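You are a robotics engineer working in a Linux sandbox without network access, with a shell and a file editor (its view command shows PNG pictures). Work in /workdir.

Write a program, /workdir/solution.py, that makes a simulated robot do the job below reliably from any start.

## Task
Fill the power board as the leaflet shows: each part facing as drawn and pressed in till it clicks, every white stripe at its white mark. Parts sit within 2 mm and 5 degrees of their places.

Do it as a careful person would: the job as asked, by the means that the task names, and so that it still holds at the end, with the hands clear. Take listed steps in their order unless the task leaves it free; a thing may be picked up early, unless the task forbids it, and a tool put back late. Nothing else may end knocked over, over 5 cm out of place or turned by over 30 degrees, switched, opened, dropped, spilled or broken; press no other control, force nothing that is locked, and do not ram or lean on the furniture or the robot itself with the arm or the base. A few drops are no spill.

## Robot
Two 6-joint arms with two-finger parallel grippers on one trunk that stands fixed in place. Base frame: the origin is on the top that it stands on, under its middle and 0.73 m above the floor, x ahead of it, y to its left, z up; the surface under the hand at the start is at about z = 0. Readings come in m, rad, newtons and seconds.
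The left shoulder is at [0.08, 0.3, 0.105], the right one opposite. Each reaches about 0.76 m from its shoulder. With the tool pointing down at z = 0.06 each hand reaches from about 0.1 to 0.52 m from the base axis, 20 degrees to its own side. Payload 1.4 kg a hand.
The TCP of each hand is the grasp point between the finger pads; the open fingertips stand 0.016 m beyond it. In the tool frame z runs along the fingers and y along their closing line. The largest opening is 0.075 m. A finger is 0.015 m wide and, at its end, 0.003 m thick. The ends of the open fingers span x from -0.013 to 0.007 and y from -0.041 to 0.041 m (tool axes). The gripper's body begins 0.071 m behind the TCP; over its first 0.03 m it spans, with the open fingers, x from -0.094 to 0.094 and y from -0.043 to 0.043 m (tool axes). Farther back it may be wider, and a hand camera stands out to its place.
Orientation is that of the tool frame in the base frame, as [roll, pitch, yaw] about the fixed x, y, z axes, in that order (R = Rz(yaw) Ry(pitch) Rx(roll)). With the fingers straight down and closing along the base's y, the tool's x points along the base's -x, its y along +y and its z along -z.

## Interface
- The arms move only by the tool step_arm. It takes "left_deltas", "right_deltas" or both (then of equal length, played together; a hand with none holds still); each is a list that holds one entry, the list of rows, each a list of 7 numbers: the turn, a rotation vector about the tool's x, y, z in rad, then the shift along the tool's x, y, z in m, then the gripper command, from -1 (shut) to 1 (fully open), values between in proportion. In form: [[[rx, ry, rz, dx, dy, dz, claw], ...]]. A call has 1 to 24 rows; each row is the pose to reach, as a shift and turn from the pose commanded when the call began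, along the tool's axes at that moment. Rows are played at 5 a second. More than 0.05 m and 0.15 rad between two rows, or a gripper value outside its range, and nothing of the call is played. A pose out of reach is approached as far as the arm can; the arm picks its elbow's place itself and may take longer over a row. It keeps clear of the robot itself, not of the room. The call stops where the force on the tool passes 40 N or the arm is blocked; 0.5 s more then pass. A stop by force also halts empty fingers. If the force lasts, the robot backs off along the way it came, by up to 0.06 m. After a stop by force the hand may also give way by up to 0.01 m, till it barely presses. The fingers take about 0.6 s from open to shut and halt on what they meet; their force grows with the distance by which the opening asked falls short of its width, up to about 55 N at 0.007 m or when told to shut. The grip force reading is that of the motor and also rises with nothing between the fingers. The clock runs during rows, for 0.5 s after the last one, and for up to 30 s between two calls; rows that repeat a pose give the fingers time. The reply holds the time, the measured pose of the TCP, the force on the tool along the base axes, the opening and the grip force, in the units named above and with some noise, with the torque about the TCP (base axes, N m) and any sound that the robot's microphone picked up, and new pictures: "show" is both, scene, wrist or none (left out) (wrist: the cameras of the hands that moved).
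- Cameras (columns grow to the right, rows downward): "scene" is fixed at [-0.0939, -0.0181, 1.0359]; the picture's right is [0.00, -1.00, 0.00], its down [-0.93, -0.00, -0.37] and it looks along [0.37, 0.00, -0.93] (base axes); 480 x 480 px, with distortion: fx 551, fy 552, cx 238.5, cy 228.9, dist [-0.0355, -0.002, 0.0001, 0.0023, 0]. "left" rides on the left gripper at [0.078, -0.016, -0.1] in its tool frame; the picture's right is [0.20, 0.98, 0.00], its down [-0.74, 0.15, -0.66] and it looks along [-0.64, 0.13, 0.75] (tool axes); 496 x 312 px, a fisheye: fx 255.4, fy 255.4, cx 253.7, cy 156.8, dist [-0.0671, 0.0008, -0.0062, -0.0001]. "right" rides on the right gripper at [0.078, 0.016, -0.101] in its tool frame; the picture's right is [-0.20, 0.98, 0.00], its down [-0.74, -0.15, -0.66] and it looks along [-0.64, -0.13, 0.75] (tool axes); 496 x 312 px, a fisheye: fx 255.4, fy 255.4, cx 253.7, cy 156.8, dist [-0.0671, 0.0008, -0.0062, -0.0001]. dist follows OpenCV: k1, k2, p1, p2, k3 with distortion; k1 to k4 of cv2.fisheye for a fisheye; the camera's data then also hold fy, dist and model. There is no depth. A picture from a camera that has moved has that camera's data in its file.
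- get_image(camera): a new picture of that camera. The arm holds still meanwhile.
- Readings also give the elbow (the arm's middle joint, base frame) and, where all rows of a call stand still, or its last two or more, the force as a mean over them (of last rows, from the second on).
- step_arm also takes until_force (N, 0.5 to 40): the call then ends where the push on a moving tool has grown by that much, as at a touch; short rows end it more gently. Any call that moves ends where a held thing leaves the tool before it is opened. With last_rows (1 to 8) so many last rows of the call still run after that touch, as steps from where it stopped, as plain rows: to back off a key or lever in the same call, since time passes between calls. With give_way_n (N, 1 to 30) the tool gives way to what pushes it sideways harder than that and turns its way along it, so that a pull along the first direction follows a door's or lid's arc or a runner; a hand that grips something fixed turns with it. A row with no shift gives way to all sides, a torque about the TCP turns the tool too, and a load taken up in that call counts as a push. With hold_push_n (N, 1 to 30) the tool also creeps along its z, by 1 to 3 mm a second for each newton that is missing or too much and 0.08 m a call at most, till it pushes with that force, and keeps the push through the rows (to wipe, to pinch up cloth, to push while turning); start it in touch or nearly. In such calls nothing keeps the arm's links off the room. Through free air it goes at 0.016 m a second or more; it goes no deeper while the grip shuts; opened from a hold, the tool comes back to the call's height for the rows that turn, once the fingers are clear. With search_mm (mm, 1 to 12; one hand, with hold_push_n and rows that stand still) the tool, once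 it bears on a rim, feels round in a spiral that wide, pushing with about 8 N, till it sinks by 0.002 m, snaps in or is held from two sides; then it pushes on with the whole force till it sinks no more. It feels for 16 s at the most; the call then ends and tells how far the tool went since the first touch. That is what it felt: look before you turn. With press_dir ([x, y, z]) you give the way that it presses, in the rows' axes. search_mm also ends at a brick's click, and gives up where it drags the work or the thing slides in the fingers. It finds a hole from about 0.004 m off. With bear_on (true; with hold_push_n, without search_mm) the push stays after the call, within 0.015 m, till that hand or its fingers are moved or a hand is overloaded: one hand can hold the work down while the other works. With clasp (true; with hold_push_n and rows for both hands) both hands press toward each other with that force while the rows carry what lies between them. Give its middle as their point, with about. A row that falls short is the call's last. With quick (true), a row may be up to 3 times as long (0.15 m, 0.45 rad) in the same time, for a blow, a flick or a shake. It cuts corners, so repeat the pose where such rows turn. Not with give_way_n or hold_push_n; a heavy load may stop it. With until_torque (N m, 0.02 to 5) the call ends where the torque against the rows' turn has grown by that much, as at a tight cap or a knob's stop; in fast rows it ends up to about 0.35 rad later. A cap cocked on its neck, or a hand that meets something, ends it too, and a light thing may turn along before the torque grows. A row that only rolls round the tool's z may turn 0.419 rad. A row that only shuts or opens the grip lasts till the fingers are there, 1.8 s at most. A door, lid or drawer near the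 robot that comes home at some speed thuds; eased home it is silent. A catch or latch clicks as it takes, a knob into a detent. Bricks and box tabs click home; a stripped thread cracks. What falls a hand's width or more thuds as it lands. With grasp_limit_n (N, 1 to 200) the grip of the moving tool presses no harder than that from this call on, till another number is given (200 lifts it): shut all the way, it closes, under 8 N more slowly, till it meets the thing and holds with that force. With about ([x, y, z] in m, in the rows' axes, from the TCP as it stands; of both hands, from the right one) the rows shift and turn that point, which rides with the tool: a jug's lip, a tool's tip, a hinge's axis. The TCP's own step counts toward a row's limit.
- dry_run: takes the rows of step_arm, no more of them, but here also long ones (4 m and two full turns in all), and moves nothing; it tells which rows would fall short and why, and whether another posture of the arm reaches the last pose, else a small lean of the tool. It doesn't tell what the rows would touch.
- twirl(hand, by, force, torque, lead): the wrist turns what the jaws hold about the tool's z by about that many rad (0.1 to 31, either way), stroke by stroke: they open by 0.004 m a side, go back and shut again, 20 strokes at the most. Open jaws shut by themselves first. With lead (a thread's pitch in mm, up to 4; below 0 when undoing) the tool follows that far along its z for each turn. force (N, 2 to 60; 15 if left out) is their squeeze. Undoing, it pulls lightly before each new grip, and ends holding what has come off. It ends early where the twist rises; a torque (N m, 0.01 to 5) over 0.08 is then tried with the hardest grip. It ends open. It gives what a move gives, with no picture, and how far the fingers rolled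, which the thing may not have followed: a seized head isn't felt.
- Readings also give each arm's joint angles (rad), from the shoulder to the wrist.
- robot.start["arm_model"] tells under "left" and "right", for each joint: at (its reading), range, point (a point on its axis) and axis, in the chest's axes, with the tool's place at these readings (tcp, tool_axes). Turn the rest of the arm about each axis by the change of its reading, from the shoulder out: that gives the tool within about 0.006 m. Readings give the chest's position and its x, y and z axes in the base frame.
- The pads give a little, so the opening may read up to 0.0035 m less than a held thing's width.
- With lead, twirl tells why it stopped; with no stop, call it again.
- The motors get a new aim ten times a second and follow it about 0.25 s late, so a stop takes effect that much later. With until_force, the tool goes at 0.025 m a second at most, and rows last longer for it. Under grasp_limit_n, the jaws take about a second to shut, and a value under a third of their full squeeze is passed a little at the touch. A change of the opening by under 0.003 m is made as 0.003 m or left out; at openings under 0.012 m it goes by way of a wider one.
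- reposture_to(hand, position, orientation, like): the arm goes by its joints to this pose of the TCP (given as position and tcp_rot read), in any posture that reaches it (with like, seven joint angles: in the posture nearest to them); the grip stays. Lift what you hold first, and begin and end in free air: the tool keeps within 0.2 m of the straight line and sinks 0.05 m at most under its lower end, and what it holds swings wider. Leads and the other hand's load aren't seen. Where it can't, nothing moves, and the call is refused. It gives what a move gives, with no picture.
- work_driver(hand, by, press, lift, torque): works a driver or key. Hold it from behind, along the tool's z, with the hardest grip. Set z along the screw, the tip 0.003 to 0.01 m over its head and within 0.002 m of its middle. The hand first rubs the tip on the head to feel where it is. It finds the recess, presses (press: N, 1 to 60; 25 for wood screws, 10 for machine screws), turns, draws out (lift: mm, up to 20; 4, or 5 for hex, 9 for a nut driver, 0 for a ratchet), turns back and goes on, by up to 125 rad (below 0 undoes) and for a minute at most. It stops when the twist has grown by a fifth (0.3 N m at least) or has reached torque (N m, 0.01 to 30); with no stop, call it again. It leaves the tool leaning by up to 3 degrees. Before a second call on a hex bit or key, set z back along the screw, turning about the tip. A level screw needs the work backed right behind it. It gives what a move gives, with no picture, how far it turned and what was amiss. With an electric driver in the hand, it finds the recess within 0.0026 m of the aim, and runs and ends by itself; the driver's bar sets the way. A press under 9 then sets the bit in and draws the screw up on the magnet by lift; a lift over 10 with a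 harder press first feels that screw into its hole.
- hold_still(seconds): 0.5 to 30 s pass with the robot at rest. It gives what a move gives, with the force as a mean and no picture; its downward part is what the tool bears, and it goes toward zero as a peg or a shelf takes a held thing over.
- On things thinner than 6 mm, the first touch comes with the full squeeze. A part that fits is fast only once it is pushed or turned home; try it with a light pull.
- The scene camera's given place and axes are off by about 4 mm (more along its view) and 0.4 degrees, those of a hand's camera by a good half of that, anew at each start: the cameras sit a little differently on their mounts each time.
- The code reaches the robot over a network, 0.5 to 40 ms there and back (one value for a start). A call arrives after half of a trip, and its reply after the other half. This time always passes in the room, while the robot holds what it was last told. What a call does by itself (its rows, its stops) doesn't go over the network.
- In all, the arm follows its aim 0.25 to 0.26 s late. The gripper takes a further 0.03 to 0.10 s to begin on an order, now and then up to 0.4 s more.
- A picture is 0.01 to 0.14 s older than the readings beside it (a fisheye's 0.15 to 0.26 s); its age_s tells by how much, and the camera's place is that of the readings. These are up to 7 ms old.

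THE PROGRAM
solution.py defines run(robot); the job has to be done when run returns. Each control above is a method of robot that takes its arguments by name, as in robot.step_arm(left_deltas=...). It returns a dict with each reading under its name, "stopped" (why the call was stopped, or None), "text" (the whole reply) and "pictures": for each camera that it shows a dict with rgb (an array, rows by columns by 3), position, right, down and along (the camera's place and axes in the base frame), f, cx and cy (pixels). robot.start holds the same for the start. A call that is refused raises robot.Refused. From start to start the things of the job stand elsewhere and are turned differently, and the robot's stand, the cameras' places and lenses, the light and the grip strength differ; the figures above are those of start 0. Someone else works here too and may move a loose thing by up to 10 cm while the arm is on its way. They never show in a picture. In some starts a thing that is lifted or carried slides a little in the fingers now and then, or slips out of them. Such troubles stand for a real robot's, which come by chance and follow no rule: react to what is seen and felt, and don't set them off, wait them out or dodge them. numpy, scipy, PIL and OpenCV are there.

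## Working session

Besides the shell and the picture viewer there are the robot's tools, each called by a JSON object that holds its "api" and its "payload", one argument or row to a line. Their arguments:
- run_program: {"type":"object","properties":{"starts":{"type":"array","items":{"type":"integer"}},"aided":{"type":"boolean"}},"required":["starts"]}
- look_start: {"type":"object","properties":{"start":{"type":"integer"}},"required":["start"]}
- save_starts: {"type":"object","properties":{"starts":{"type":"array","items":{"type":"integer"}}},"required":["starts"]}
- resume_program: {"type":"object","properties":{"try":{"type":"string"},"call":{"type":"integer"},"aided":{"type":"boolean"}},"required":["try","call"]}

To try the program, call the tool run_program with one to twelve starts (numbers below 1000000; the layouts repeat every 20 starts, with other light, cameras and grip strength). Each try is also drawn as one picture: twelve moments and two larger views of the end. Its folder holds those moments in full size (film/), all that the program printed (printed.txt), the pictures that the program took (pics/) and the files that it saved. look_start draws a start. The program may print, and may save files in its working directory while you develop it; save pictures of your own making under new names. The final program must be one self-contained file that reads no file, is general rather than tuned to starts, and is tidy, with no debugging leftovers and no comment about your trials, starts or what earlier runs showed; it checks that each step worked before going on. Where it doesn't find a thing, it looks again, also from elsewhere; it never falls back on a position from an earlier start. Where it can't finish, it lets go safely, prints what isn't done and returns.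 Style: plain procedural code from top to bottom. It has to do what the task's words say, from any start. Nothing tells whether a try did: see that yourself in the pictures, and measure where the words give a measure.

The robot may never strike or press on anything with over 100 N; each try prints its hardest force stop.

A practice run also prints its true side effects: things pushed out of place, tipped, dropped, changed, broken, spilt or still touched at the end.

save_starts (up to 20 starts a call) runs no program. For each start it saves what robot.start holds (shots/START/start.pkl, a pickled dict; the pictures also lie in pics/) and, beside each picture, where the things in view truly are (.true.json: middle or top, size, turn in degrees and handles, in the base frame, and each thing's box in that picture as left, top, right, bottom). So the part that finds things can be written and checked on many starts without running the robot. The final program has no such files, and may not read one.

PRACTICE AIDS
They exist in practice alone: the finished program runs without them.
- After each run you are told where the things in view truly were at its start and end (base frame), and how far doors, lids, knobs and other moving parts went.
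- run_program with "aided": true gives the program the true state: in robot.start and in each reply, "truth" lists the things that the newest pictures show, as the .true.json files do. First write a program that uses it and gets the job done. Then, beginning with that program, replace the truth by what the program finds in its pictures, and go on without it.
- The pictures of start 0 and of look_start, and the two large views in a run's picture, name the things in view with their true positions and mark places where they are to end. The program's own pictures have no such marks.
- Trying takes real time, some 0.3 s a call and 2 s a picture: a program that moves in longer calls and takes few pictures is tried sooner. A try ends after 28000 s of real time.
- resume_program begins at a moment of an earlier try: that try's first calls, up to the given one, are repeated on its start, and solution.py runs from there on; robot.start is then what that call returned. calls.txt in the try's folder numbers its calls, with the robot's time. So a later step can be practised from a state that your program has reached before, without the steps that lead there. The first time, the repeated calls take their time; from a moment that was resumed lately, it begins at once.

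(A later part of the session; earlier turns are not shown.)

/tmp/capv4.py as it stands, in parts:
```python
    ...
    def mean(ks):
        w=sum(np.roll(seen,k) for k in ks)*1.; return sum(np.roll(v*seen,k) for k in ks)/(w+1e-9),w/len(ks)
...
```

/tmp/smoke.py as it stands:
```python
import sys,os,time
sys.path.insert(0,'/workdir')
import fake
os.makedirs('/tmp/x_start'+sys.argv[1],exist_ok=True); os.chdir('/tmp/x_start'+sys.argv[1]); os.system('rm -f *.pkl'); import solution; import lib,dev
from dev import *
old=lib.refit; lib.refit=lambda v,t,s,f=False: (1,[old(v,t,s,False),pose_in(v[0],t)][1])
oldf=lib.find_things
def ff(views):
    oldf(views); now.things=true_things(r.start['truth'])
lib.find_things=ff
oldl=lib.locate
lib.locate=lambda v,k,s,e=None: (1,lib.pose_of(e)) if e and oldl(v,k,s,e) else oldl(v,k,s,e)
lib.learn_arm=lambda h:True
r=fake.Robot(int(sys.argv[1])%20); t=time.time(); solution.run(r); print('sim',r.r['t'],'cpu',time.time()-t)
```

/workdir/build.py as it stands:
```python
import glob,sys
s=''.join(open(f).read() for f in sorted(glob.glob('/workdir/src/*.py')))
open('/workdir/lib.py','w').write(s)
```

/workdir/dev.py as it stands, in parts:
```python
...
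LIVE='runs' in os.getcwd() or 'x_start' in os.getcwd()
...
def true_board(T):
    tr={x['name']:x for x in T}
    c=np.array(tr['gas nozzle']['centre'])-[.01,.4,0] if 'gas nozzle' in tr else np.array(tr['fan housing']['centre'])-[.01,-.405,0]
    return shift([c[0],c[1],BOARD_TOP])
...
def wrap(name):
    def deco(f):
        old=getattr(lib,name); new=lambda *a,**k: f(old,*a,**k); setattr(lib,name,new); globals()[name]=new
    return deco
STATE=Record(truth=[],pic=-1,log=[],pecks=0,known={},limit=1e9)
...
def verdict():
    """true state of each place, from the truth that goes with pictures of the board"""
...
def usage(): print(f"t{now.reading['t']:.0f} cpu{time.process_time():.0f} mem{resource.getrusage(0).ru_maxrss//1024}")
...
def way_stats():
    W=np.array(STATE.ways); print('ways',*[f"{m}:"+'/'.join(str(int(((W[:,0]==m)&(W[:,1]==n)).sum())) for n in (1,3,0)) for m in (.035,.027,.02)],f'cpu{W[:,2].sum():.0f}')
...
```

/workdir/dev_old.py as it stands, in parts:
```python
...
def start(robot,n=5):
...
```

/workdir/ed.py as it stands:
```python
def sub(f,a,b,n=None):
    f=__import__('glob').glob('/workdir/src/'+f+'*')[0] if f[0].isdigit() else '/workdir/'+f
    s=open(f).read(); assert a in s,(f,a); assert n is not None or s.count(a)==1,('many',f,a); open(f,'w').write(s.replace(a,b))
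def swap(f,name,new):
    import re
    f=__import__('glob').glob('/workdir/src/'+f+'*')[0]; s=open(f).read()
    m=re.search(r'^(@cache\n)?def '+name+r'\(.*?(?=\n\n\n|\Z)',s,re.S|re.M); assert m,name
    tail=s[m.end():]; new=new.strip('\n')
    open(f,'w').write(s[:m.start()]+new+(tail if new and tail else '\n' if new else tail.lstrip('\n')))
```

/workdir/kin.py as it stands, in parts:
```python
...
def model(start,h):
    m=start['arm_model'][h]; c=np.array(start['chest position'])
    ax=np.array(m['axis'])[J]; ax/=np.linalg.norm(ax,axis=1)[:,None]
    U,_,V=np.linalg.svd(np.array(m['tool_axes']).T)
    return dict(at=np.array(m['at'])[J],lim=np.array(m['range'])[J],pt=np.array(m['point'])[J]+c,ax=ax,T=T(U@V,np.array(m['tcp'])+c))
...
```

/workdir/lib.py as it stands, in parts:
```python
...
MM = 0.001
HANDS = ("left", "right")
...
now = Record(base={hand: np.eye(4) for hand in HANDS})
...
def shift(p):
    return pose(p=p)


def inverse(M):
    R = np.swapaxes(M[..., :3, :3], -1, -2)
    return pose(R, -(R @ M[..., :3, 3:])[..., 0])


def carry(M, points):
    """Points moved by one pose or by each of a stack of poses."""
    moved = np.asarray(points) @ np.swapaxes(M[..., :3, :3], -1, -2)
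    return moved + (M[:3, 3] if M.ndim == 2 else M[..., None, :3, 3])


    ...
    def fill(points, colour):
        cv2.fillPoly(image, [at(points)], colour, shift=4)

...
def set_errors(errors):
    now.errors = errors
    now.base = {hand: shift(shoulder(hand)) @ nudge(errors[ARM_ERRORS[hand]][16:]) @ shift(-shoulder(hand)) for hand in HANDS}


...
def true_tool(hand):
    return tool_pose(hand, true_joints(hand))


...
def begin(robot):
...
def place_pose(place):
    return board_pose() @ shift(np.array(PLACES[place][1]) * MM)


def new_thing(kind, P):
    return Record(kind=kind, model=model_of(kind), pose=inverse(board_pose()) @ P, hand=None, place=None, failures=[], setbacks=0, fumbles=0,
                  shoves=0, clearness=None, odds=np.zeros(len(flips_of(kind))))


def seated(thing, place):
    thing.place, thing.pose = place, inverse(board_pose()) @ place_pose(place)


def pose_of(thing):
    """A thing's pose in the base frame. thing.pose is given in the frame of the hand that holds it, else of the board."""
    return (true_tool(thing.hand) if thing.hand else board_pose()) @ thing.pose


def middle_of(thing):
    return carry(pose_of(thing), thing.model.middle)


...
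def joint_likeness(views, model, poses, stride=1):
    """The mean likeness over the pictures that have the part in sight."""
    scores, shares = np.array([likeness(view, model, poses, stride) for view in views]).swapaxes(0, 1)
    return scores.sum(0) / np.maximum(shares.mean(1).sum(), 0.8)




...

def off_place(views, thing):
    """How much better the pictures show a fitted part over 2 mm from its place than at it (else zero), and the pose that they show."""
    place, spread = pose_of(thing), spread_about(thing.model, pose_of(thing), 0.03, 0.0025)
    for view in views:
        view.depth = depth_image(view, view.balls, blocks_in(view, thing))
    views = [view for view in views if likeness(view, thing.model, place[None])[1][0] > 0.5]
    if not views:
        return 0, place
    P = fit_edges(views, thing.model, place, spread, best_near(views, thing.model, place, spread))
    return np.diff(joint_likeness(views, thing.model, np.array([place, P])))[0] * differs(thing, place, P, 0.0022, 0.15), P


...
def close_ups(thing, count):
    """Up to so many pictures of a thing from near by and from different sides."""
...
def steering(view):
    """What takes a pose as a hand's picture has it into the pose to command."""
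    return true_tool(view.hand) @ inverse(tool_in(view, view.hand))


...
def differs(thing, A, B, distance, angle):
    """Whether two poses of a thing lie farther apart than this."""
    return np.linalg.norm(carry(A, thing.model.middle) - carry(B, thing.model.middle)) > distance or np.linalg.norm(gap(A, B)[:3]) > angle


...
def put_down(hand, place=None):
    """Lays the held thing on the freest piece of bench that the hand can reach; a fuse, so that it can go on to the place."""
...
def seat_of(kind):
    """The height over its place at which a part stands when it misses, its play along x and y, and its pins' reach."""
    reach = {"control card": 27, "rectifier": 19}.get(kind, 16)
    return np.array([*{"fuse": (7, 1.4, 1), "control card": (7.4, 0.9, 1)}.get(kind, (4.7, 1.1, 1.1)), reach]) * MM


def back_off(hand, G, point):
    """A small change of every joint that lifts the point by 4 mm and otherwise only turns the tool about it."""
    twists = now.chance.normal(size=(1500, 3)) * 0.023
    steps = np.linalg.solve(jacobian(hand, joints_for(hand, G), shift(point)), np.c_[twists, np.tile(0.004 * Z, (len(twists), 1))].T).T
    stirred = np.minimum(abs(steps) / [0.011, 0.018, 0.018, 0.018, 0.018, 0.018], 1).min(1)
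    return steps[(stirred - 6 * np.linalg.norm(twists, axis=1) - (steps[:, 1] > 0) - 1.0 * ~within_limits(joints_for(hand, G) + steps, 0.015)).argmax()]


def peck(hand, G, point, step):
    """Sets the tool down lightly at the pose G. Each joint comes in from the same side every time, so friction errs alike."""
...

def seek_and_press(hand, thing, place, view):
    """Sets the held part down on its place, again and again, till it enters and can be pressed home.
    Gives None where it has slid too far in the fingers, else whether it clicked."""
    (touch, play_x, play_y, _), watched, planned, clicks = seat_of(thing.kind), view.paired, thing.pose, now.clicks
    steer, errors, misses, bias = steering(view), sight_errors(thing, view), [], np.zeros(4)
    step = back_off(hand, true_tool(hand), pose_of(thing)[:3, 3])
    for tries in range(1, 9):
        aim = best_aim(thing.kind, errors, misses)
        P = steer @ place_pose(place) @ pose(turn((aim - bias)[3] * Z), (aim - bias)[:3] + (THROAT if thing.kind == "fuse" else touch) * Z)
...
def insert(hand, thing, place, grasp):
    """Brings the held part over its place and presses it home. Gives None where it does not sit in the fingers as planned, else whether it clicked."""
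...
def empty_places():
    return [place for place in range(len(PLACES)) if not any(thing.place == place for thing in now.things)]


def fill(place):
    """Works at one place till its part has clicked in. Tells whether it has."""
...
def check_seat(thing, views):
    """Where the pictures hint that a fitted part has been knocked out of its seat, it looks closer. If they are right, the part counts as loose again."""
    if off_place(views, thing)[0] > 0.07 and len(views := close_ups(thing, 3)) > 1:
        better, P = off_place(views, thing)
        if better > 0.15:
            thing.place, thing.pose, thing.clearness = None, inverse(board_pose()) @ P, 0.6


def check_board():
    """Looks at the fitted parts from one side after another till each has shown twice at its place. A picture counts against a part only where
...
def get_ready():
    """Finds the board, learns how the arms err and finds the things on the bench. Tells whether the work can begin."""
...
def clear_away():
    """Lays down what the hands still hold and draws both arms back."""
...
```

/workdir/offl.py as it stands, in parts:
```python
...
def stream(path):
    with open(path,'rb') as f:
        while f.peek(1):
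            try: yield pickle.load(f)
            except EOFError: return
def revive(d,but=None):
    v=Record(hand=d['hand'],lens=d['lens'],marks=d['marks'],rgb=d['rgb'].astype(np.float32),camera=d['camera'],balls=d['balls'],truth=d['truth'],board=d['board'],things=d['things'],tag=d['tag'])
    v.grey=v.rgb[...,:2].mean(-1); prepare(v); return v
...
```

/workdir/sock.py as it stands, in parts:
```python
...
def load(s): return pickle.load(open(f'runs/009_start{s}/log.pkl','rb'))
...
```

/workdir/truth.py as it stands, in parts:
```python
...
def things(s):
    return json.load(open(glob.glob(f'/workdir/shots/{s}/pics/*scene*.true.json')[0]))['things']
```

```bash
cd /workdir; cp drv.py drv_skip.py; cat > drv.py <<'EOF'
import sys; sys.path.insert(0,'/workdir')
from dev import *
import lib
FAKE={238:[2,6,11],223:[4,10,5],225:[3,8,9],231:[7,4,6]}
TODO=[]
@wrap('seek_and_press')
def _(old,hand,thing,place,view):
    if place not in TODO: return old(hand,thing,place,view)
    TODO.remove(place); a=now.chance.uniform(0,6.3); touch=seat_of(thing.kind)[0]
    P=steering(view)@place_pose(place)@shift([.0033*np.cos(a),.0033*np.sin(a),touch])
    lib.peck(hand,P@inverse(thing.pose),P[:3,3],back_off(hand,true_tool(hand),pose_of(thing)[:3,3])); STATE.log.append('FAKE'); return True
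@wrap('off_place')
def _(old,views,thing):
    g,P=old(views,thing); raw=np.diff(joint_likeness(views,thing.model,np.array([pose_of(thing),P])))[0] if views else 0
    STATE.log.append(f"{thing.place}:{len(views)}v,{raw:.2f},{np.linalg.norm(carry(P,thing.model.middle)-middle_of(thing))*1000:.1f}"+'*'*int(g>.07)); return g,P
def run(robot):
  try:
    begin(robot); STATE.B=true_board(robot.start['truth']); TODO[:]=FAKE.get(int(os.getcwd().split('start')[-1]) if LIVE else 0,[])
    print(get_ready(),*STATE.log,now.reading['t'])
    def attempt(place):
        STATE.limit=now.reading['t']+400
        try: fill(place)
        except Overtime: pass
        for h in HANDS:
            if now.held[h]: put_down(h)
    for place in range(12):
        if now.reading['t']>1900: break
        attempt(place)
    for _ in range(2):
        STATE.log=[]; ok=lib.check_board(); print('  seats',*STATE.log)
        if ok: break
        for place in empty_places(): attempt(place)
    STATE.log=[]
    for thing in [t for t in now.things if t.place is not None][now.chance.integers(2)::2]: lib.off_place(close_ups(thing,3),thing)
    print('  close',*STATE.log)
    clear_away(); verdict(); way_stats()
  except Exception: print(traceback.format_exc()[-900:])
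  usage()
EOF
cp drv.py solution.py; time PYTHONPATH=.:$PYTHONPATH timeout 400 python /tmp/smoke.py 18 2>&1 | tail -18 | cut -c1-250
```

```text
0 fus E1.0 E1.0 Pl Il!2 E1.0(179/42) home top ease 0N 100s 
1 fus Pl Il!2 E1.0(203/42) home top ease 0N 75s 
2 rel E1.0 E1.0 Pr Hr 0N Il1 94s 
3 rel Pl Hl Hr 0N Il1 100s 
4 ter E1.0 Pr Hr 0N Il1 85s 
5 cho S12+12-gre-cho S12+12-gre-cho S12+12-gre-cho S12+12-gre-cho S12+12-gre-cho S12+12-gre-cho S12+12-gre-cho S12+12-gre-cho 497s FAILED
; r=old(); E=np.reshape(STATE.presence,(-1,n)); trace(E.round(2))
                                                                                                                                    ~~~~~~~~~~^^^^^^^^^^^^^^^^^^^^^^^
    return _wrapfunc(a, 'reshape', shape, order=order)
    return _wrapit(obj, method, *args, **kwds)
    result = getattr(arr, method)(*args, **kwds)
ValueError: cannot reshape array of size 0 into shape (0)

t2626 cpu197 mem553
sim 2625.5999999999945 cpu 173.63368225097656
real	2m54.567s
user	3m10.152s
sys	0m7.021s
```

```bash
cd /workdir; grep -n -B3 -A6 "STATE.presence" dev.py | cut -c1-240; grep -n "presence\|check" /tmp/smoke.py fake.py | cut -c1-200
```

```text
155-def way_stats():
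156-    W=np.array(STATE.ways); print('ways',*[f"{m}:"+'/'.join(str(int(((W[:,0]==m)&(W[:,1]==n)).sum())) for n in (1,3,0)) for m in (.035,.027,.02)],f'cpu{W[:,2].sum():.0f}')
157-@wrap('presence')
158:def _(old,view,thing): r=old(view,thing); STATE.presence.append(r); return r
159-@wrap('check_board')
160-def _(old):
161:    trace('CHECK'); STATE.presence=[]; STATE.log=[]; t=now.reading['t']; n=sum(t.place is not None for t in now.things); r=old(); E=np.reshape(STATE.presence,(-1,n)); trace(E.round(2))
162-    print('CHECK',r,len(E),E.sum(0).round(1).tolist(),*STATE.log,f"{now.reading['t']-t:.0f}s"); return r
```

```bash
cd /workdir; time PYTHONPATH=.:$PYTHONPATH timeout 400 python /tmp/smoke.py 5 2>&1 | tail -18 | cut -c1-250; cmp drv.py solution.py
```

```text
1 fus Pr Ir!2 E1.0(54/2) home top ease 0N 82s 
2 rel E1.0(5/180) E1.0 Pr Hr 0N Il1 84s 
3 rel Pl Hl 7N Ir2 78s 
4 ter E1.0 Pl Hl 12N Ir1 78s 
5 cho E1.0 -6N pull Pr 0N Ir1 74s 
6 tra E1.0(5/180) Pr Hr Hl 7N Ir2 101s 
7 con E1.0 Pr Hr 0N Il1 72s 
8 rec E1.0 Pl Hl 7N Ir2 90s 
9 cap E1.0 E1.0 E1.0 Pr Hr 12N Il1 107s 
10 cap Pl Hl 0N Ir1 73s 
11 cap Pl Hl 7N Ir2 75s 
CHECK True 8 [-4.1, -5.1, -3.7, -6.2, -4.4, -5.5, -3.5, -5.5, -5.0, -7.1, -7.4, -5.7] 9:8v,-0.00,3.3 10:8v,0.01,3.7 11:8v,0.00,0.0 3:8v,0.00,0.0 2:8v,0.00,0.0 5:8v,0.00,0.0 8:8v,0.00,0.0 6:8v,0.01,2.4 4:8v,0.01,8.7 1:8v,0.00,0.0 0:8v,0.00,0.0 7:8v,0.
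  seats 9:8v,-0.00,3.3 10:8v,0.01,3.7 11:8v,0.00,0.0 3:8v,0.00,0.0 2:8v,0.00,0.0 5:8v,0.00,0.0 8:8v,0.00,0.0 6:8v,0.01,2.4 4:8v,0.01,8.7 1:8v,0.00,0.0 0:8v,0.00,0.0 7:8v,0.00,1.0
  close 10:3v,0.00,0.0 3:3v,0.00,0.0 5:3v,0.00,0.0 6:3v,0.00,0.0 1:3v,0.00,0.0 7:3v,0.00,0.0
VERDICT 0fus:d70z-24a-2t0 1fus:d49z-24a-2t0 2rel:d187z-21a-89t90 3rel:d176z-21a-89t90 4ter:d116z-20a-51t90 5cho:d166z-6a-28t5 6tra:d397z-15a-44t139 7con:d156z-38a-104t90 8rec:d282z-25a-48t90 9cap:d104z-25a-143t90 10cap:d117z-25a-143t90 11cap:d144z-25
ways 0.035:83/83/4 0.027:0/4/0 0.02:0/0/0 cpu9
t1269 cpu119 mem527
sim 1268.6 cpu 104.36307501792908
real	1m45.078s
user	1m53.332s
sys	0m6.210s
```

{"api": "run_program", "payload": {
  "starts": [238,223,225,231],
  "aided": true
}}

```text
start 238: the program ran to its end; ended at 2187 s after 1409 calls; force stops 1, the hardest at 40 N; side effects: none; picture: runs/042_start238/film.png
truly, at the start (base frame, m): striped capacitor middle [0.292, 0.563, 0.018], turned 41.0 degrees; striped capacitor middle [0.161, 0.376, 0.018], turned 3.0 degrees; striped capacitor middle [0.512, 0.182, 0.017], turned -175.0 degrees; board relay middle [0.157, 0.465, 0.008], turned -136.0 degrees; board relay middle [0.226, 0.158, 0.008], turned -74.0 degrees; ring choke middle [0.174, 0.322, 0.008], turned 78.0 degrees; finned rectifier middle [0.15, 0.171, 0.013], turned 20.0 degrees; board transformer middle [0.149, 0.082, 0.022], turned 41.0 degrees; terminal block middle [0.494, 0.007, 0.008], turned 60.0 degrees; cartridge fuse middle [0.472, 0.273, 0.005], turned 48.0 degrees; cartridge fuse middle [0.177, -0.047, 0.005], turned 76.0 degrees; control card middle [0.506, -0.107, 0.006], turned 160.0 degrees; fan rotor middle [0.395, -0.365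, 0.012], turned -90.0 degrees; fan housing middle [0.36, -0.205, 0.021], turned -90.0 degrees; pink parts pad middle [0.35, 0.405, 0.006], turned -90.0 degrees; push rivet middle [0.24, -0.307, 0.014], turned -90.0 degrees
truly, at the end (base frame, m): striped capacitor middle [0.399, 0.283, 0.043], turned -90.0 degrees; striped capacitor middle [0.399, 0.238, 0.043], turned -90.0 degrees; striped capacitor middle [0.399, 0.193, 0.043], turned -90.0 degrees; board relay middle [0.297, 0.244, 0.029], turned -90.0 degrees; ring choke middle [0.348, 0.208, 0.034], turned -89.0 degrees; finned rectifier middle [0.4, 0.128, 0.038], turned -91.0 degrees; board transformer middle [0.346, 0.275, 0.037], turned -89.0 degrees; terminal block middle [0.295, 0.122, 0.028], turned -91.0 degrees; cartridge fuse middle [0.289, 0.188, 0.029], turned 90.0 degrees; cartridge fuse middle [0.316, 0.188, 0.029], turned 90.0 degrees; control card middle [0.337, 0.134, 0.044], turned -90.0 degrees; shaft cap middle [0.27, -0.39, 0.006], turned -90.0 degrees; pink parts pad middle [0.35, 0.405, 0.006], turned -90.0 degrees; finger guard middle [0.35, -0.515, 0.014], turned -90.0 degrees; fan rotor middle [0.395, -0.365, 0.012], turned -90.0 degrees; push rivet middle [0.24, -0.307, 0.014], turned -90.0 degrees
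True S12+14 114.7
0 fus E0.9 E0.8 Pl top 12N Il1 97s 
1 fus Pl top 34N blk Il1 53s 
2 rel E1.1(3/179) E1.2 Pr Hr? Hr? Hr FAKE Il1 121s 
3 rel Pl? Pl Hl Hr 17N Il1 117s 
4 ter E1.2 Pr Hr 17N Il1 101s 
5 cho E1.1 Gl? E1.0 Gl? E1.1 Pl Hl! Hl! Hl! Dl? E1.2 Pr Hr 17N Il1 299s 
6 tra E1.1 Pr Hr FAKE Il1 97s 
7 con E1.1 Pr Hr 12N Il2 102s 
8 rec E1.1 Pr Hr 22N Il3 121s 
9 cap E1.3 E1.2 E1.4 Pl Hl Hr 17N Il2 180s 
10 cap Pl Hl Hr? Hr 17N Il5 163s 
11 cap Gl? E1.3 Pl? Pl Hl Hr FAKE Il1 164s 
CHECK False 7 [5.5, 2.4, 8.2, 5.0, 4.7, 0.3, 3.1, 2.4, 3.9, 2.2, 3.2, 3.2] 3:7v,0.04,1.3 2:7v,0.38,4.1* 2:3v,0.31,5.3* 4:7v,-0.01,0.9 7:7v,0.02,0.8 5:7v,0.01,0.2 11:7v,0.55,9.6* 11:3v,0.81,8.6* 10:7v,0.01,0.8 9:7v,0.01,0.3 6:7v,0.21,5.8* 6:3v,0.14,4.7* 8:7v,0.00,0.4 0:7v,0.03,1.2 1:7v,0.03,1.2 110s
  seats 3:7v,0.04,1.3 2:7v,0.38,4.1* 2:3v,0.31,5.3* 4:7v,-0.01,0.9 7:7v,0.02,0.8 5:7v,0.01,0.2 11:7v,0.55,9.6* 11:3v,0.81,8.6* 10:7v,0.01,0.8 9:7v,0.01,0.3 6:7v,0.21,5.8* 6:3v,0.14,4.7* 8:7v,0.00,0.4 0:7v,0.03,1.2 1:7v,0.03,1.2
2 rel Pl 17N Il1 47s 
11 cap Pl 17N Il1 61s 
CHECK False 4 [3.4, 2.0, 4.0, 2.4, 2.3, 1.2, 1.8, 1.4, 2.3, 1.1, 2.4, 2.4] 3:4v,0.06,1.3 2:4v,0.13,1.6 4:4v,-0.02,0.9 7:4v,-0.01,0.4 5:4v,0.03,0.6 11:4v,0.02,0.6 10:4v,0.03,1.3 9:4v,0.03,2.2 6:4v,0.32,4.6* 6:3v,0.22,5.0* 8:4v,0.05,2.3* 8:3v,0.01,0.6 0:4v,0.01,1.0 1:4v,0.01,0.6 67s
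  seats 3:4v,0.06,1.3 2:4v,0.13,1.6 4:4v,-0.02,0.9 7:4v,-0.01,0.4 5:4v,0.03,0.6 11:4v,0.02,0.6 10:4v,0.03,1.3 9:4v,0.03,2.2 6:4v,0.32,4.6* 6:3v,0.22,5.0* 8:4v,0.05,2.3* 8:3v,0.01,0.6 0:4v,0.01,1.0 1:4v,0.01,0.6
6 tra Pl 17N Il2 56s 
  close 2:3v,0.07,3.1 7:3v,0.06,2.5 11:3v,0.02,0.3 9:3v,0.05,1.8 8:3v,0.02,0.6 1:3v,0.17,2.0
VERDICT ALL OK
ways 0.035:124/113/0 0.027:0/0/0 0.02:0/0/0 cpu11
t2187 cpu262 mem603

start 223: the program ran to its end; ended at 1811 s after 1147 calls; force stops 0; side effects: none; picture: runs/042_start223/film.png
truly, at the start (base frame, m): striped capacitor middle [0.474, 0.431, 0.018], turned -116.0 degrees; striped capacitor middle [0.475, 0.177, 0.018], turned -20.0 degrees; striped capacitor middle [0.198, 0.132, 0.018], turned 17.0 degrees; board relay middle [0.492, 0.24, 0.008], turned -151.0 degrees; board relay middle [0.391, 0.406, 0.008], turned -13.0 degrees; ring choke middle [0.454, 0.106, 0.008], turned -69.0 degrees; finned rectifier middle [0.254, -0.202, 0.013], turned 176.0 degrees; board transformer middle [0.087, -0.094, 0.022], turned -114.0 degrees; terminal block middle [0.223, 0.049, 0.008], turned -114.0 degrees; cartridge fuse middle [0.276, -0.035, 0.005], turned 11.0 degrees; cartridge fuse middle [0.218, 0.229, 0.005], turned -70.0 degrees; control card middle [0.394, -0.132, 0.018], turned 123.0 degrees; fan housing middle [0.36, -0.305, 0.021], turned -90.0 degrees; pink parts pad middle [0.35, 0.305, 0.006], turned -90.0 degrees; push rivet middle [0.24, -0.272, 0.014], turned -90.0 degrees; push rivet middle [0.24, -0.317, 0.014], turned -90.0 degrees
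truly, at the end (base frame, m): striped capacitor middle [0.399, 0.138, 0.043], turned -90.0 degrees; striped capacitor middle [0.399, 0.093, 0.043], turned -90.0 degrees; striped capacitor middle [0.399, 0.183, 0.043], turned -90.0 degrees; board relay middle [0.297, 0.187, 0.029], turned -90.0 degrees; board relay middle [0.297, 0.144, 0.029], turned -90.0 degrees; ring choke middle [0.348, 0.108, 0.034], turned -90.0 degrees; finned rectifier middle [0.4, 0.028, 0.038], turned -90.0 degrees; board transformer middle [0.346, 0.175, 0.037], turned -90.0 degrees; terminal block middle [0.295, 0.022, 0.029], turned -89.0 degrees; cartridge fuse middle [0.289, 0.088, 0.029], turned 90.0 degrees; cartridge fuse middle [0.316, 0.088, 0.029], turned -90.0 degrees; control card middle [0.337, 0.034, 0.044], turned -90.0 degrees; push rivet middle [0.24, -0.407, 0.014], turned -90.0 degrees; gas nozzle middle [0.36, 0.5, 0.039], turned -90.0 degrees; push rivet middle [0.24, -0.362, 0.014], turned -90.0 degrees; shaft cap middle [0.27, -0.49, 0.006], turned -90.0 degrees
True S12+14 125.8
0 fus E0.9 E0.9 Pl top 12N Il2 99s 
1 fus Gr? lose-fus E0.0(38/19) S12+1 E1.1 Pl Dl? E0.8 Pl top 12N Il1 205s 
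2 rel E1.1 E1.1 Pl Hl 17N Ir1 102s 
3 rel Pl Hl 17N Ir1 79s 
4 ter E1.0 Pl Hl FAKE Ir1 83s 
5 cho E1.1 Pl Hl FAKE Ir1 82s 
6 tra E1.2 Pr Hr 17N Il1 110s 
7 con E1.2 Pr Hr 7N Il1 87s 
8 rec E1.0 Pr Hr 17N Il1 88s 
9 cap E1.3 E1.4 E1.4 Pr? Pr Hr 17N Il1 139s 
10 cap Pl? Pl Hl? Hl FAKE Ir1 107s 
11 cap Pl? Pl Hl 12N Ir2 102s 
CHECK False 8 [4.0, 8.0, 10.0, 4.1, 4.5, 3.4, 3.1, 0.4, 5.1, 2.3, 3.9, 3.2] 2:8v,0.04,1.6 3:8v,0.02,1.3 4:8v,0.04,0.6 7:8v,0.03,0.5 5:8v,0.16,5.0* 5:3v,0.31,6.2* 11:8v,0.03,1.3 9:8v,0.05,3.0 10:8v,0.74,8.6* 10:3v,0.61,8.9* 6:8v,0.04,2.1 8:8v,0.02,0.7 0:8v,0.03,1.7 1:8v,0.00,1.2 113s
  seats 2:8v,0.04,1.6 3:8v,0.02,1.3 4:8v,0.04,0.6 7:8v,0.03,0.5 5:8v,0.16,5.0* 5:3v,0.31,6.2* 11:8v,0.03,1.3 9:8v,0.05,3.0 10:8v,0.74,8.6* 10:3v,0.61,8.9* 6:8v,0.04,2.1 8:8v,0.02,0.7 0:8v,0.03,1.7 1:8v,0.00,1.2
5 cho Pl Il? 22N Il1 53s 
10 cap Pl 17N Il4 80s 
CHECK True 3 [2.6, 3.9, 2.4, 1.4, 2.5, 0.8, 1.0, 0.8, 2.1, 1.1, 1.8, 1.9] 2:3v,-0.02,2.1 3:3v,-0.00,2.0 4:3v,-0.06,1.0 7:3v,0.00,0.3 5:3v,0.01,2.4 11:3v,0.08,1.8 9:3v,0.13,2.2* 9:3v,0.01,1.4 10:3v,0.07,2.0 6:3v,0.06,3.2 8:3v,0.01,0.5 0:3v,0.06,2.1 1:3v,0.06,1.9 51s
  seats 2:3v,-0.02,2.1 3:3v,-0.00,2.0 4:3v,-0.06,1.0 7:3v,0.00,0.3 5:3v,0.01,2.4 11:3v,0.08,1.8 9:3v,0.13,2.2* 9:3v,0.01,1.4 10:3v,0.07,2.0 6:3v,0.06,3.2 8:3v,0.01,0.5 0:3v,0.06,2.1 1:3v,0.06,1.9
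  close 2:3v,0.01,1.2 4:3v,0.10,2.4* 5:3v,-0.13,1.8 9:3v,-0.01,0.4 6:3v,0.03,3.2 0:3v,-0.01,0.9
VERDICT ALL OK
ways 0.035:110/109/3 0.027:0/3/0 0.02:0/0/0 cpu14
t1811 cpu230 mem571

start 225: the program ran to its end; ended at 1790 s after 1155 calls; force stops 1, the hardest at 40 N; side effects: none; picture: runs/042_start225/film.png
truly, at the start (base frame, m): striped capacitor middle [0.2, 0.14, 0.018], turned -99.0 degrees; striped capacitor middle [0.503, 0.092, 0.018], turned 127.0 degrees; striped capacitor middle [0.348, 0.305, 0.018], turned 139.0 degrees; board relay middle [0.509, 0.267, 0.008], turned -119.0 degrees; board relay middle [0.471, 0.019, 0.008], turned -179.0 degrees; ring choke middle [0.258, 0.148, 0.028], turned -120.0 degrees; finned rectifier middle [0.16, -0.22, 0.013], turned -138.0 degrees; board transformer middle [0.462, -0.305, 0.022], turned -134.0 degrees; terminal block middle [0.209, 0.0, 0.008], turned -141.0 degrees; cartridge fuse middle [0.255, 0.023, 0.005], turned 88.0 degrees; cartridge fuse middle [0.382, -0.302, 0.005], turned -40.0 degrees; control card middle [0.183, -0.091, 0.006], turned 166.0 degrees; gas nozzle middle [0.36, 0.4, 0.039], turned -90.0 degrees; pink parts pad middle [0.346, 0.207, 0.006], turned -93.0 degrees; grey parts pad middle [0.35, -0.205, 0.011], turned -90.0 degrees; fan housing middle [0.36, -0.405, 0.021], turned -90.0 degrees
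truly, at the end (base frame, m): striped capacitor middle [0.4, 0.083, 0.043], turned -90.0 degrees; striped capacitor middle [0.399, -0.007, 0.043], turned -90.0 degrees; striped capacitor middle [0.399, 0.038, 0.043], turned -90.0 degrees; board relay middle [0.297, 0.044, 0.029], turned -90.0 degrees; board relay middle [0.297, 0.087, 0.029], turned -90.0 degrees; ring choke middle [0.348, 0.008, 0.034], turned 91.0 degrees; finned rectifier middle [0.4, -0.072, 0.038], turned -91.0 degrees; board transformer middle [0.346, 0.075, 0.037], turned -90.0 degrees; terminal block middle [0.295, -0.078, 0.028], turned -91.0 degrees; cartridge fuse middle [0.316, -0.012, 0.029], turned 90.0 degrees; cartridge fuse middle [0.289, -0.012, 0.029], turned -90.0 degrees; control card middle [0.337, -0.066, 0.044], turned -90.0 degrees; gas nozzle middle [0.36, 0.4, 0.039], turned -90.0 degrees; copper contact tip middle [0.26, 0.455, 0.021], turned -90.0 degrees; push rivet middle [0.24, -0.417, 0.014], turned -90.0 degrees; fan housing middle [0.36, -0.405, 0.021], turned -90.0 degrees
True S12+14 132.2
0 fus E0.8 E0.9 Pl top 12N Il5 116s 
1 fus Pr top 12N Ir1 51s 
2 rel E1.0 E0.9 Pr Hr 17N Il1 114s 
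3 rel Pl Hl FAKE Ir1 77s 
4 ter E1.0(5/88) Pl Hl Hr 12N Il1 123s 
5 cho E1.0 blk blk blk blk blk blk blk blk blk pull Pr 34N blk Ir1 107s 
6 tra E1.2 Pr Hr 26N blk Il1 107s 
7 con E1.0 Pl Hl 12N Ir1 90s 
8 rec E1.0(8/180) Pl Hl FAKE Ir1 94s 
9 cap E1.3(5/0) E1.4 E1.2 Pl Hl? Hl Hr FAKE Il1 167s 
10 cap Pl Hl 22N Ir2 95s 
11 cap Pl Hl blk 22N Ir2 108s 
CHECK False 3 [3.8, 2.5, 2.2, 0.8, 1.8, 0.5, 1.6, 0.9, 2.2, 0.8, 0.7, 0.9] 3:3v,0.38,3.8* 3:3v,0.58,5.9* 2:3v,-0.02,1.4 4:3v,-0.03,0.9 7:3v,0.05,2.3 5:3v,0.01,2.9* 5:3v,-0.06,1.4 9:3v,0.75,4.9* 9:3v,1.06,8.7* 10:3v,-0.00,0.2 11:3v,0.06,1.8 6:3v,0.02,0.5 8:3v,0.32,5.0* 8:3v,0.25,2.8* 1:3v,-0.01,2.2 0:3v,0.03,1.9 97s
  seats 3:3v,0.38,3.8* 3:3v,0.58,5.9* 2:3v,-0.02,1.4 4:3v,-0.03,0.9 7:3v,0.05,2.3 5:3v,0.01,2.9* 5:3v,-0.06,1.4 9:3v,0.75,4.9* 9:3v,1.06,8.7* 10:3v,-0.00,0.2 11:3v,0.06,1.8 6:3v,0.02,0.5 8:3v,0.32,5.0* 8:3v,0.25,2.8* 1:3v,-0.01,2.2 0:3v,0.03,1.9
3 rel Pl 17N Il1 44s 
8 rec Pr 17N Ir1 51s 
9 cap Pl 17N Il1 55s 
CHECK True 4 [3.7, 4.5, 3.5, 2.1, 2.8, 1.6, 1.3, 1.4, 3.0, 0.9, 2.2, 2.2] 3:4v,-0.04,1.7 2:4v,0.06,0.6 4:4v,-0.00,1.2 7:4v,0.01,0.7 5:4v,0.03,2.4 9:4v,0.02,0.4 10:4v,-0.02,0.4 11:4v,0.04,1.1 6:4v,-0.00,1.0 8:4v,-0.03,1.8 1:4v,-0.00,1.1 0:4v,0.04,1.2 31s
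  seats 3:4v,-0.04,1.7 2:4v,0.06,0.6 4:4v,-0.00,1.2 7:4v,0.01,0.7 5:4v,0.03,2.4 9:4v,0.02,0.4 10:4v,-0.02,0.4 11:4v,0.04,1.1 6:4v,-0.00,1.0 8:4v,-0.03,1.8 1:4v,-0.00,1.1 0:4v,0.04,1.2
  close 3:3v,-0.01,1.5 4:3v,0.02,0.3 5:3v,-0.00,2.0 10:3v,0.03,1.9 6:3v,0.00,0.5 1:3v,0.01,0.5
VERDICT ALL OK
ways 0.035:105/96/1 0.027:0/1/0 0.02:0/0/0 cpu11
t1790 cpu225 mem580

start 231: the program ran to its end; ended at 2094 s after 1371 calls; force stops 0; side effects: none; picture: runs/042_start231/film.png
truly, at the start (base frame, m): striped capacitor middle [0.449, 0.23, 0.022], turned -43.0 degrees; striped capacitor middle [0.443, 0.42, 0.018], turned -163.0 degrees; striped capacitor middle [0.195, 0.338, 0.018], turned 116.0 degrees; board relay middle [0.188, 0.147, 0.008], turned 161.0 degrees; board relay middle [0.235, 0.239, 0.012], turned -77.0 degrees; ring choke middle [0.244, 0.026, 0.008], turned 42.0 degrees; finned rectifier middle [0.188, -0.174, 0.013], turned -168.0 degrees; board transformer middle [0.16, 0.009, 0.022], turned -91.0 degrees; terminal block middle [0.204, -0.052, 0.008], turned -163.0 degrees; cartridge fuse middle [0.289, -0.207, 0.005], turned -75.0 degrees; cartridge fuse middle [0.513, -0.203, 0.005], turned -108.0 degrees; control card middle [0.446, 0.134, 0.011], turned 19.0 degrees; fan housing middle [0.36, -0.305, 0.021], turned -90.0 degrees; pink parts pad middle [0.35, 0.305, 0.006], turned -90.0 degrees; push rivet middle [0.24, -0.317, 0.014], turned -90.0 degrees; push rivet middle [0.24, -0.272, 0.014], turned -90.0 degrees
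truly, at the end (base frame, m): striped capacitor middle [0.399, 0.183, 0.043], turned -90.0 degrees; striped capacitor middle [0.399, 0.138, 0.043], turned -90.0 degrees; striped capacitor middle [0.4, 0.093, 0.043], turned -90.0 degrees; board relay middle [0.297, 0.187, 0.029], turned -90.0 degrees; board relay middle [0.297, 0.144, 0.029], turned -90.0 degrees; ring choke middle [0.348, 0.108, 0.034], turned 90.0 degrees; finned rectifier middle [0.4, 0.028, 0.038], turned -90.0 degrees; board transformer middle [0.346, 0.175, 0.037], turned -89.0 degrees; terminal block middle [0.295, 0.022, 0.028], turned -90.0 degrees; cartridge fuse middle [0.289, 0.088, 0.029], turned 90.0 degrees; cartridge fuse middle [0.316, 0.088, 0.029], turned -90.0 degrees; control card middle [0.337, 0.034, 0.044], turned -90.0 degrees; push rivet middle [0.24, -0.407, 0.014], turned -90.0 degrees; gas nozzle middle [0.36, 0.5, 0.039], turned -90.0 degrees; push rivet middle [0.24, -0.362, 0.014], turned -90.0 degrees; shaft cap middle [0.27, -0.49, 0.006], turned -90.0 degrees
True S12+14(cap304/71) 131.4
0 fus E0.9 E1.0 Pr top 26N Ir2 106s 
1 fus Pr Dr? E1.0 Pl? E1.0 Pr top 12N Ir2 130s 
2 rel E1.0 E1.0 Pr Hr 17N Il1 98s 
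3 rel Pl Hl 17N Ir2 92s 
4 ter E1.0(1/7) Pl Hl FAKE Ir1 89s 
5 cho E0.9 Pr Hr! Hr 22N Il2 152s 
6 tra E1.3 Pr Hr FAKE Il1 88s 
7 con E1.5(1/14) Pl Hl FAKE Ir1 95s 
8 rec E1.0(5/179) Pr? Pr Hr 22N Il1 96s 
9 cap E1.4 E1.3 lose-cap E0.0(304/71) S12+1 E1.2 Pl Hl Hr 17N Il2 262s 
10 cap Pl? Pl Hl 17N Ir2 103s 
11 cap Pl Hl! Hl blk blk blk blk 17N Ir5 183s 
CHECK False 3 [3.1, 3.3, 1.8, 1.4, 2.1, 1.8, 1.0, 1.6, 0.7, 1.8, 1.8, 1.3] 2:3v,-0.06,1.4 3:3v,0.03,1.6 4:3v,0.43,4.4* 4:3v,0.50,3.7* 7:3v,0.57,2.7* 7:3v,0.67,3.8* 5:3v,-0.02,0.7 11:3v,0.11,1.0 9:3v,0.02,1.7 6:3v,0.38,4.5* 6:3v,0.61,4.7* 8:3v,-0.00,0.2 1:3v,0.02,0.4 0:3v,0.00,0.5 10:3v,0.08,1.3 75s
  seats 2:3v,-0.06,1.4 3:3v,0.03,1.6 4:3v,0.43,4.4* 4:3v,0.50,3.7* 7:3v,0.57,2.7* 7:3v,0.67,3.8* 5:3v,-0.02,0.7 11:3v,0.11,1.0 9:3v,0.02,1.7 6:3v,0.38,4.5* 6:3v,0.61,4.7* 8:3v,-0.00,0.2 1:3v,0.02,0.4 0:3v,0.00,0.5 10:3v,0.08,1.3
4 ter Pl 17N Il1 61s 
6 tra Pl 17N Il2 57s 
7 con Pl blk blk blk blk blk 7N Il7 147s 
CHECK True 3 [1.9, 3.7, 2.5, 2.3, 2.1, 1.1, 1.0, 2.1, 1.1, 1.9, 1.9, 1.5] 2:3v,0.00,1.7 3:3v,-0.10,1.9 4:3v,-0.04,1.3 7:3v,-0.01,1.3 5:3v,0.01,0.7 11:3v,0.06,1.3 9:3v,0.02,0.3 6:3v,0.02,0.6 8:3v,0.01,1.0 1:3v,0.05,0.7 0:3v,0.01,0.3 10:3v,0.07,0.6 23s
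  seats 2:3v,0.00,1.7 3:3v,-0.10,1.9 4:3v,-0.04,1.3 7:3v,-0.01,1.3 5:3v,0.01,0.7 11:3v,0.06,1.3 9:3v,0.02,0.3 6:3v,0.02,0.6 8:3v,0.01,1.0 1:3v,0.05,0.7 0:3v,0.01,0.3 10:3v,0.07,0.6
  close 2:3v,0.15,0.6 4:3v,-0.04,1.1 5:3v,-0.15,1.6 9:3v,0.01,0.9 8:3v,0.01,1.2 0:3v,0.01,0.8
VERDICT ALL OK
ways 0.035:126/98/4 0.027:0/1/3 0.02:1/2/2 cpu14
t2094 cpu229 mem579
```

```bash
cd /workdir; cp v/lib_040.py solution.py
```

```text
(no output)
```

```bash
cd /workdir; python - <<'EOF'
import numpy as np
A=np.r_[np.load('/tmp/k5_0.npy'),np.load('/tmp/k5_1.npy')]
for n in (1,2,3,4):
    a=A[A[:,1]==n]; p=np.linalg.norm(a[:,2:5],axis=1)*1000*(a[:,6]-a[:,5]); p2=np.linalg.norm(a[:,8:11],axis=1)*1000*(a[:,12]-a[:,11])
    print(n,np.sort(p)[-4:].round(2),[(t,(p>t).mean().round(3),(p2>t).mean().round(2)) for t in (.2,.3,.5)])
EOF
for s in 231 225 238; do echo == $s; grep "push/.*\(out of reach\|block\|force\)" runs/042_start$s/trace.txt | cut -c1-260 | head -12; done
```

```text
1 [0.68 0.69 0.83 1.44] [(0.2, np.float64(0.061), np.float64(0.77)), (0.3, np.float64(0.039), np.float64(0.72)), (0.5, np.float64(0.022), np.float64(0.59))]
2 [0.24 0.25 0.26 0.79] [(0.2, np.float64(0.031), np.float64(0.94)), (0.3, np.float64(0.006), np.float64(0.9)), (0.5, np.float64(0.006), np.float64(0.83))]
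3 [0.16 0.21 0.21 0.3 ] [(0.2, np.float64(0.02), np.float64(0.95)), (0.3, np.float64(0.0), np.float64(0.86)), (0.5, np.float64(0.0), np.float64(0.76))]
4 [0.18 0.18 0.19 0.19] [(0.2, np.float64(0.0), np.float64(0.95)), (0.3, np.float64(0.0), np.float64(0.92)), (0.5, np.float64(0.0), np.float64(0.82))]
== 231
    1537.5 push/bear_down stopped in row 4 (right hand): the arm was blocked; the commanded pose is now the measured one ['stops so far: 1','stopped in row 4 (right hand): the arm was blocked; the commanded pose is now the measured one'] r p[398.2,90.7,74.0] e
    1561.0 push/bear_down stopped in row 4 (right hand): the arm was blocked; the commanded pose is now the measured one ['stops so far: 2','stopped in row 4 (right hand): the arm was blocked; the commanded pose is now the measured one'] r p[399.0,90.2,73.5] e
    1584.0 push/bear_down stopped in row 4 (right hand): the arm was blocked; the commanded pose is now the measured one ['stops so far: 3','stopped in row 4 (right hand): the arm was blocked; the commanded pose is now the measured one'] r p[399.7,90.9,73.9] e
    1606.8 push/bear_down stopped in row 4 (right hand): the arm was blocked; the commanded pose is now the measured one ['stops so far: 4','stopped in row 4 (right hand): the arm was blocked; the commanded pose is now the measured one'] r p[399.3,91.0,72.6] e
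    1860.6 push/bear_down stopped in row 4 (left hand): the arm was blocked; the commanded pose is now the measured one ['stops so far: 5','stopped in row 4 (left hand): the arm was blocked; the commanded pose is now the measured one'] l p[333.2,37.4,72.1] e[0
    1879.0 push/bear_down stopped in row 4 (left hand): the arm was blocked; the commanded pose is now the measured one ['stops so far: 6','stopped in row 4 (left hand): the arm was blocked; the commanded pose is now the measured one'] l p[332.5,35.2,71.6] e[0
    1897.4 push/bear_down stopped in row 4 (left hand): the arm was blocked; the commanded pose is now the measured one ['stops so far: 7','stopped in row 4 (left hand): the arm was blocked; the commanded pose is now the measured one'] l p[332.9,34.1,71.2] e[0
    1915.7 push/bear_down stopped in row 4 (left hand): the arm was blocked; the commanded pose is now the measured one ['stops so far: 8','stopped in row 4 (left hand): the arm was blocked; the commanded pose is now the measured one'] l p[333.1,35.1,70.4] e[0
    1934.4 push/press stopped in row 1 (left hand): the arm was blocked; the commanded pose is now the measured one ['stops so far: 9','stopped in row 1 (left hand): the arm was blocked; the commanded pose is now the measured one'] l p[330.5,34.7,71.2] e[0,0,0
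== 225
    670.8 push/pull_out out of reach ['right hand out of reach,approached as far as the arm can: row 3 (row 3: the arm would meet the other arm; short by 0.007 m and 0.017 rad)'] r p[252.1,154.7,42.3] e[0,0,0,0,0,0] f[-0.1,-0.1,-11.6] w28.6
    671.5 push/pull_out out of reach ['right hand out of reach,approached as far as the arm can: row 1 (row 1: the arm would meet the other arm; short by 0.022 m and 0.07 rad)'] r p[252.1,154.8,42.4] e[0,0,0,0,0,0] f[-0.7,-1.1,-8.5] w28.6
    672.2 push/pull_out out of reach ['right hand out of reach,approached as far as the arm can: row 1 (row 1: the arm would meet the other arm; short by 0.029 m and 0.07 rad)'] r p[251.9,155.0,42.5] e[0,0,0,0,0,0] f[-0.6,-0.8,-9.1] w28.6
    672.9 push/pull_out out of reach ['right hand out of reach,approached as far as the arm can: row 1 (row 1: the arm would meet the other arm; short by 0.027 m and 0.07 rad)'] r p[251.9,155.2,42.7] e[0,0,0,0,0,0] f[0.0,-1.0,-8.9] w28.6
    673.6 push/pull_out out of reach ['right hand out of reach,approached as far as the arm can: row 1 (row 1: the arm would meet the other arm; short by 0.03 m and 0.087 rad)'] r p[251.8,155.5,42.7] e[0,0,0,0,0,0] f[0.0,-1.2,-9.5] w28.6
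    674.4 push/pull_out out of reach ['right hand out of reach,approached as far as the arm can: row 1 (row 1: the arm would meet the other arm; short by 0.031 m and 0.087 rad)'] r p[251.9,155.7,42.8] e[0,0,0,0,0,0] f[-0.1,-1.6,-8.4] w28.6
    675.1 push/pull_out out of reach ['right hand out of reach,approached as far as the arm can: row 1 (row 1: the arm would meet the other arm; short by 0.026 m and 0.07 rad)'] r p[251.9,155.8,42.8] e[0,0,0,0,0,0] f[0.5,-1.0,-9.5] w28.6
    675.8 push/pull_out out of reach ['right hand out of reach,approached as far as the arm can: row 1 (row 1: the arm would meet the other arm; short by 0.027 m and 0.07 rad)'] r p[251.9,155.9,42.9] e[0,0,0,0,0,0] f[-1.8,0.4,-8.5] w28.6
    676.5 push/pull_out out of reach ['right hand out of reach,approached as far as the arm can: row 1 (row 1: the arm would meet the other arm; short by 0.028 m and 0.087 rad)'] r p[254.9,164.6,62.6] e[0,0,0,0,0,0] f[0.2,0.4,-3.2] w28.6
    715.0 push/bear_down stopped in row 4 (right hand): the arm was blocked; the commanded pose is now the measured one ['heard: snap','stops so far: 1','stopped in row 4 (right hand): the arm was blocked; the commanded pose is now the measured one'] r p[345.7
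    822.4 push/bear_down stopped in row 4 (left hand): the force on the tool passed its limit at 40 N (the readings are from after the stop); the commanded pose is now the measured one ['heard: snap','stops so far: 2,the hardest at 40 N','stopped in row 4 (lef
    1362.0 push/bear_down stopped in row 4 (right hand): the arm was blocked; the commanded pose is now the measured one ['stops so far: 3,the hardest at 40 N','stopped in row 4 (right hand): the arm was blocked; the commanded pose is now the measured one'] r 
== 238
    260.4 push/bear_down stopped in row 3 (left hand): the force on the tool passed its limit at 40 N (the readings are from after the stop); the commanded pose is now the measured one ['heard: snap','stops so far: 1,the hardest at 40 N','stopped in row 3 (lef
```

```bash
cd /workdir; cat > /tmp/e4.py <<'EOF'
from ed import *
sub('45','''"""How much better the pictures show a fitted part over 2 mm from its place than at it (else zero), and the pose that they show."""''',
 '''"""How far (mm) the pictures have a fitted part from its place, weighted by how much better it shows there; and the pose that they show."""''')
sub('45','''    return np.diff(joint_likeness(views, thing.model, np.array([place, P])))[0] * differs(thing, place, P, 0.0022, 0.15), P
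''','''    better = np.diff(joint_likeness(views, thing.model, np.array([place, P])))[0]
    return better * np.linalg.norm(carry(P, thing.model.middle) - middle_of(thing)) / MM, P
''')
sub('70','''    if off_place(views, thing)[0] > 0.07 and len(views := close_ups(thing, 3)) > 1:
        better, P = off_place(views, thing)
        if better > 0.15:
''','''    if off_place(views, thing)[0] > 0.2 and len(closer := close_ups(thing, 3)) > 1:
        off, P = off_place(views + closer, thing)
        if off > 0.45:
''')
EOF
PYTHONPATH=. python /tmp/e4.py; python build.py; python /tmp/unused.py; sed -n '/^def off_place/,/^def check_things/p;/^def check_seat/,/^def check_board/p' lib.py
cat > /tmp/k6.py <<'EOF'
from offl import *
import glob,lib
now.chance=np.random.default_rng(0)
for d in sorted(glob.glob('runs/042_start*')):
    V=[]
    for v in stream(d+'/views.pkl'):
        if 'check_board' in v['tag'] or 'check_seat' in v['tag']: V.append(v)
        elif V: break
    set_errors(V[-1]['errors']); now.things=[]
    for k,P,h,p in V[0]['things']:
        if p is not None: now.things.append(new_thing(k,place_pose(p))); seated(now.things[-1],p)
    W=[revive(v) for v in V]; gen=[w for w in W if 'check_seat' not in w.tag]; near=[w for w in W if 'check_seat' in w.tag]
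    print(d[-3:],len(gen),len(near),*[f"{t.place}:{lib.off_place(gen,t)[0]:.2f}/{lib.off_place(W,t)[0]:.2f}" for t in sorted(now.things,key=lambda t:t.place)])
EOF
PYTHONPATH=.:$PYTHONPATH python /tmp/k6.py; cp lib.py solution.py; cp lib.py v/lib_043.py
```

```text
['def draw_print():', 'PRINT, MARKS = draw_print(), print_marks()', '        print("A step was broken off:", trouble)', '        print("Not fitted:", ", ".join(PLACES[place][0] for place in empty_places()))', '        print("Every part has clicked into its place.")']
188
def off_place(views, thing):
    """How far (mm) the pictures have a fitted part from its place, weighted by how much better it shows there; and the pose that they show."""
    place, spread = pose_of(thing), spread_about(thing.model, pose_of(thing), 0.03, 0.0025)
    for view in views:
        view.depth = depth_image(view, view.balls, blocks_in(view, thing))
    views = [view for view in views if likeness(view, thing.model, place[None])[1][0] > 0.5]
    if not views:
        return 0, place
    P = fit_edges(views, thing.model, place, spread, best_near(views, thing.model, place, spread))
    better = np.diff(joint_likeness(views, thing.model, np.array([place, P])))[0]
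    return better * np.linalg.norm(carry(P, thing.model.middle) - middle_of(thing)) / MM, P


def check_things(view, wanted):
def check_seat(thing, views):
    """Where the pictures hint that a fitted part has been knocked out of its seat, it looks closer. If they are right, the part counts as loose again."""
    if off_place(views, thing)[0] > 0.2 and len(closer := close_ups(thing, 3)) > 1:
        off, P = off_place(views + closer, thing)
        if off > 0.45:
            thing.place, thing.pose, thing.clearness = None, inverse(board_pose()) @ P, 0.6


def check_board():
223 8 6 0:0.06/0.03 1:0.02/0.02 2:-0.01/-0.00 3:0.03/0.03 4:0.03/0.01 5:0.57/0.85 6:0.09/0.01 7:0.02/0.01 8:0.02/0.01 9:0.14/0.01 10:5.80/5.73 11:0.04/0.00
225 3 12 0:0.30/0.01 1:0.25/-0.01 2:-0.03/-0.02 3:1.43/2.68 4:-0.04/-0.02 5:0.51/0.01 6:0.01/0.00 7:0.13/0.01 8:1.62/1.59 9:3.63/5.53 10:-0.00/0.00 11:0.37/0.02
231 3 9 0:0.00/0.00 1:0.01/0.01 2:-0.08/-0.04 3:0.05/0.01 4:2.00/1.97 5:-0.01/-0.00 6:1.71/2.85 7:2.03/2.89 8:-0.00/0.01 9:0.03/-0.00 10:0.10/0.03 11:0.11/0.08
238 7 9 0:0.04/0.02 1:0.03/0.02 2:1.58/1.81 3:0.05/0.12 4:-0.01/-0.00 5:0.00/0.00 6:1.17/1.21 7:0.02/-0.01 8:0.00/-0.00 9:0.00/0.00 10:0.01/0.00 11:4.03/4.96
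```

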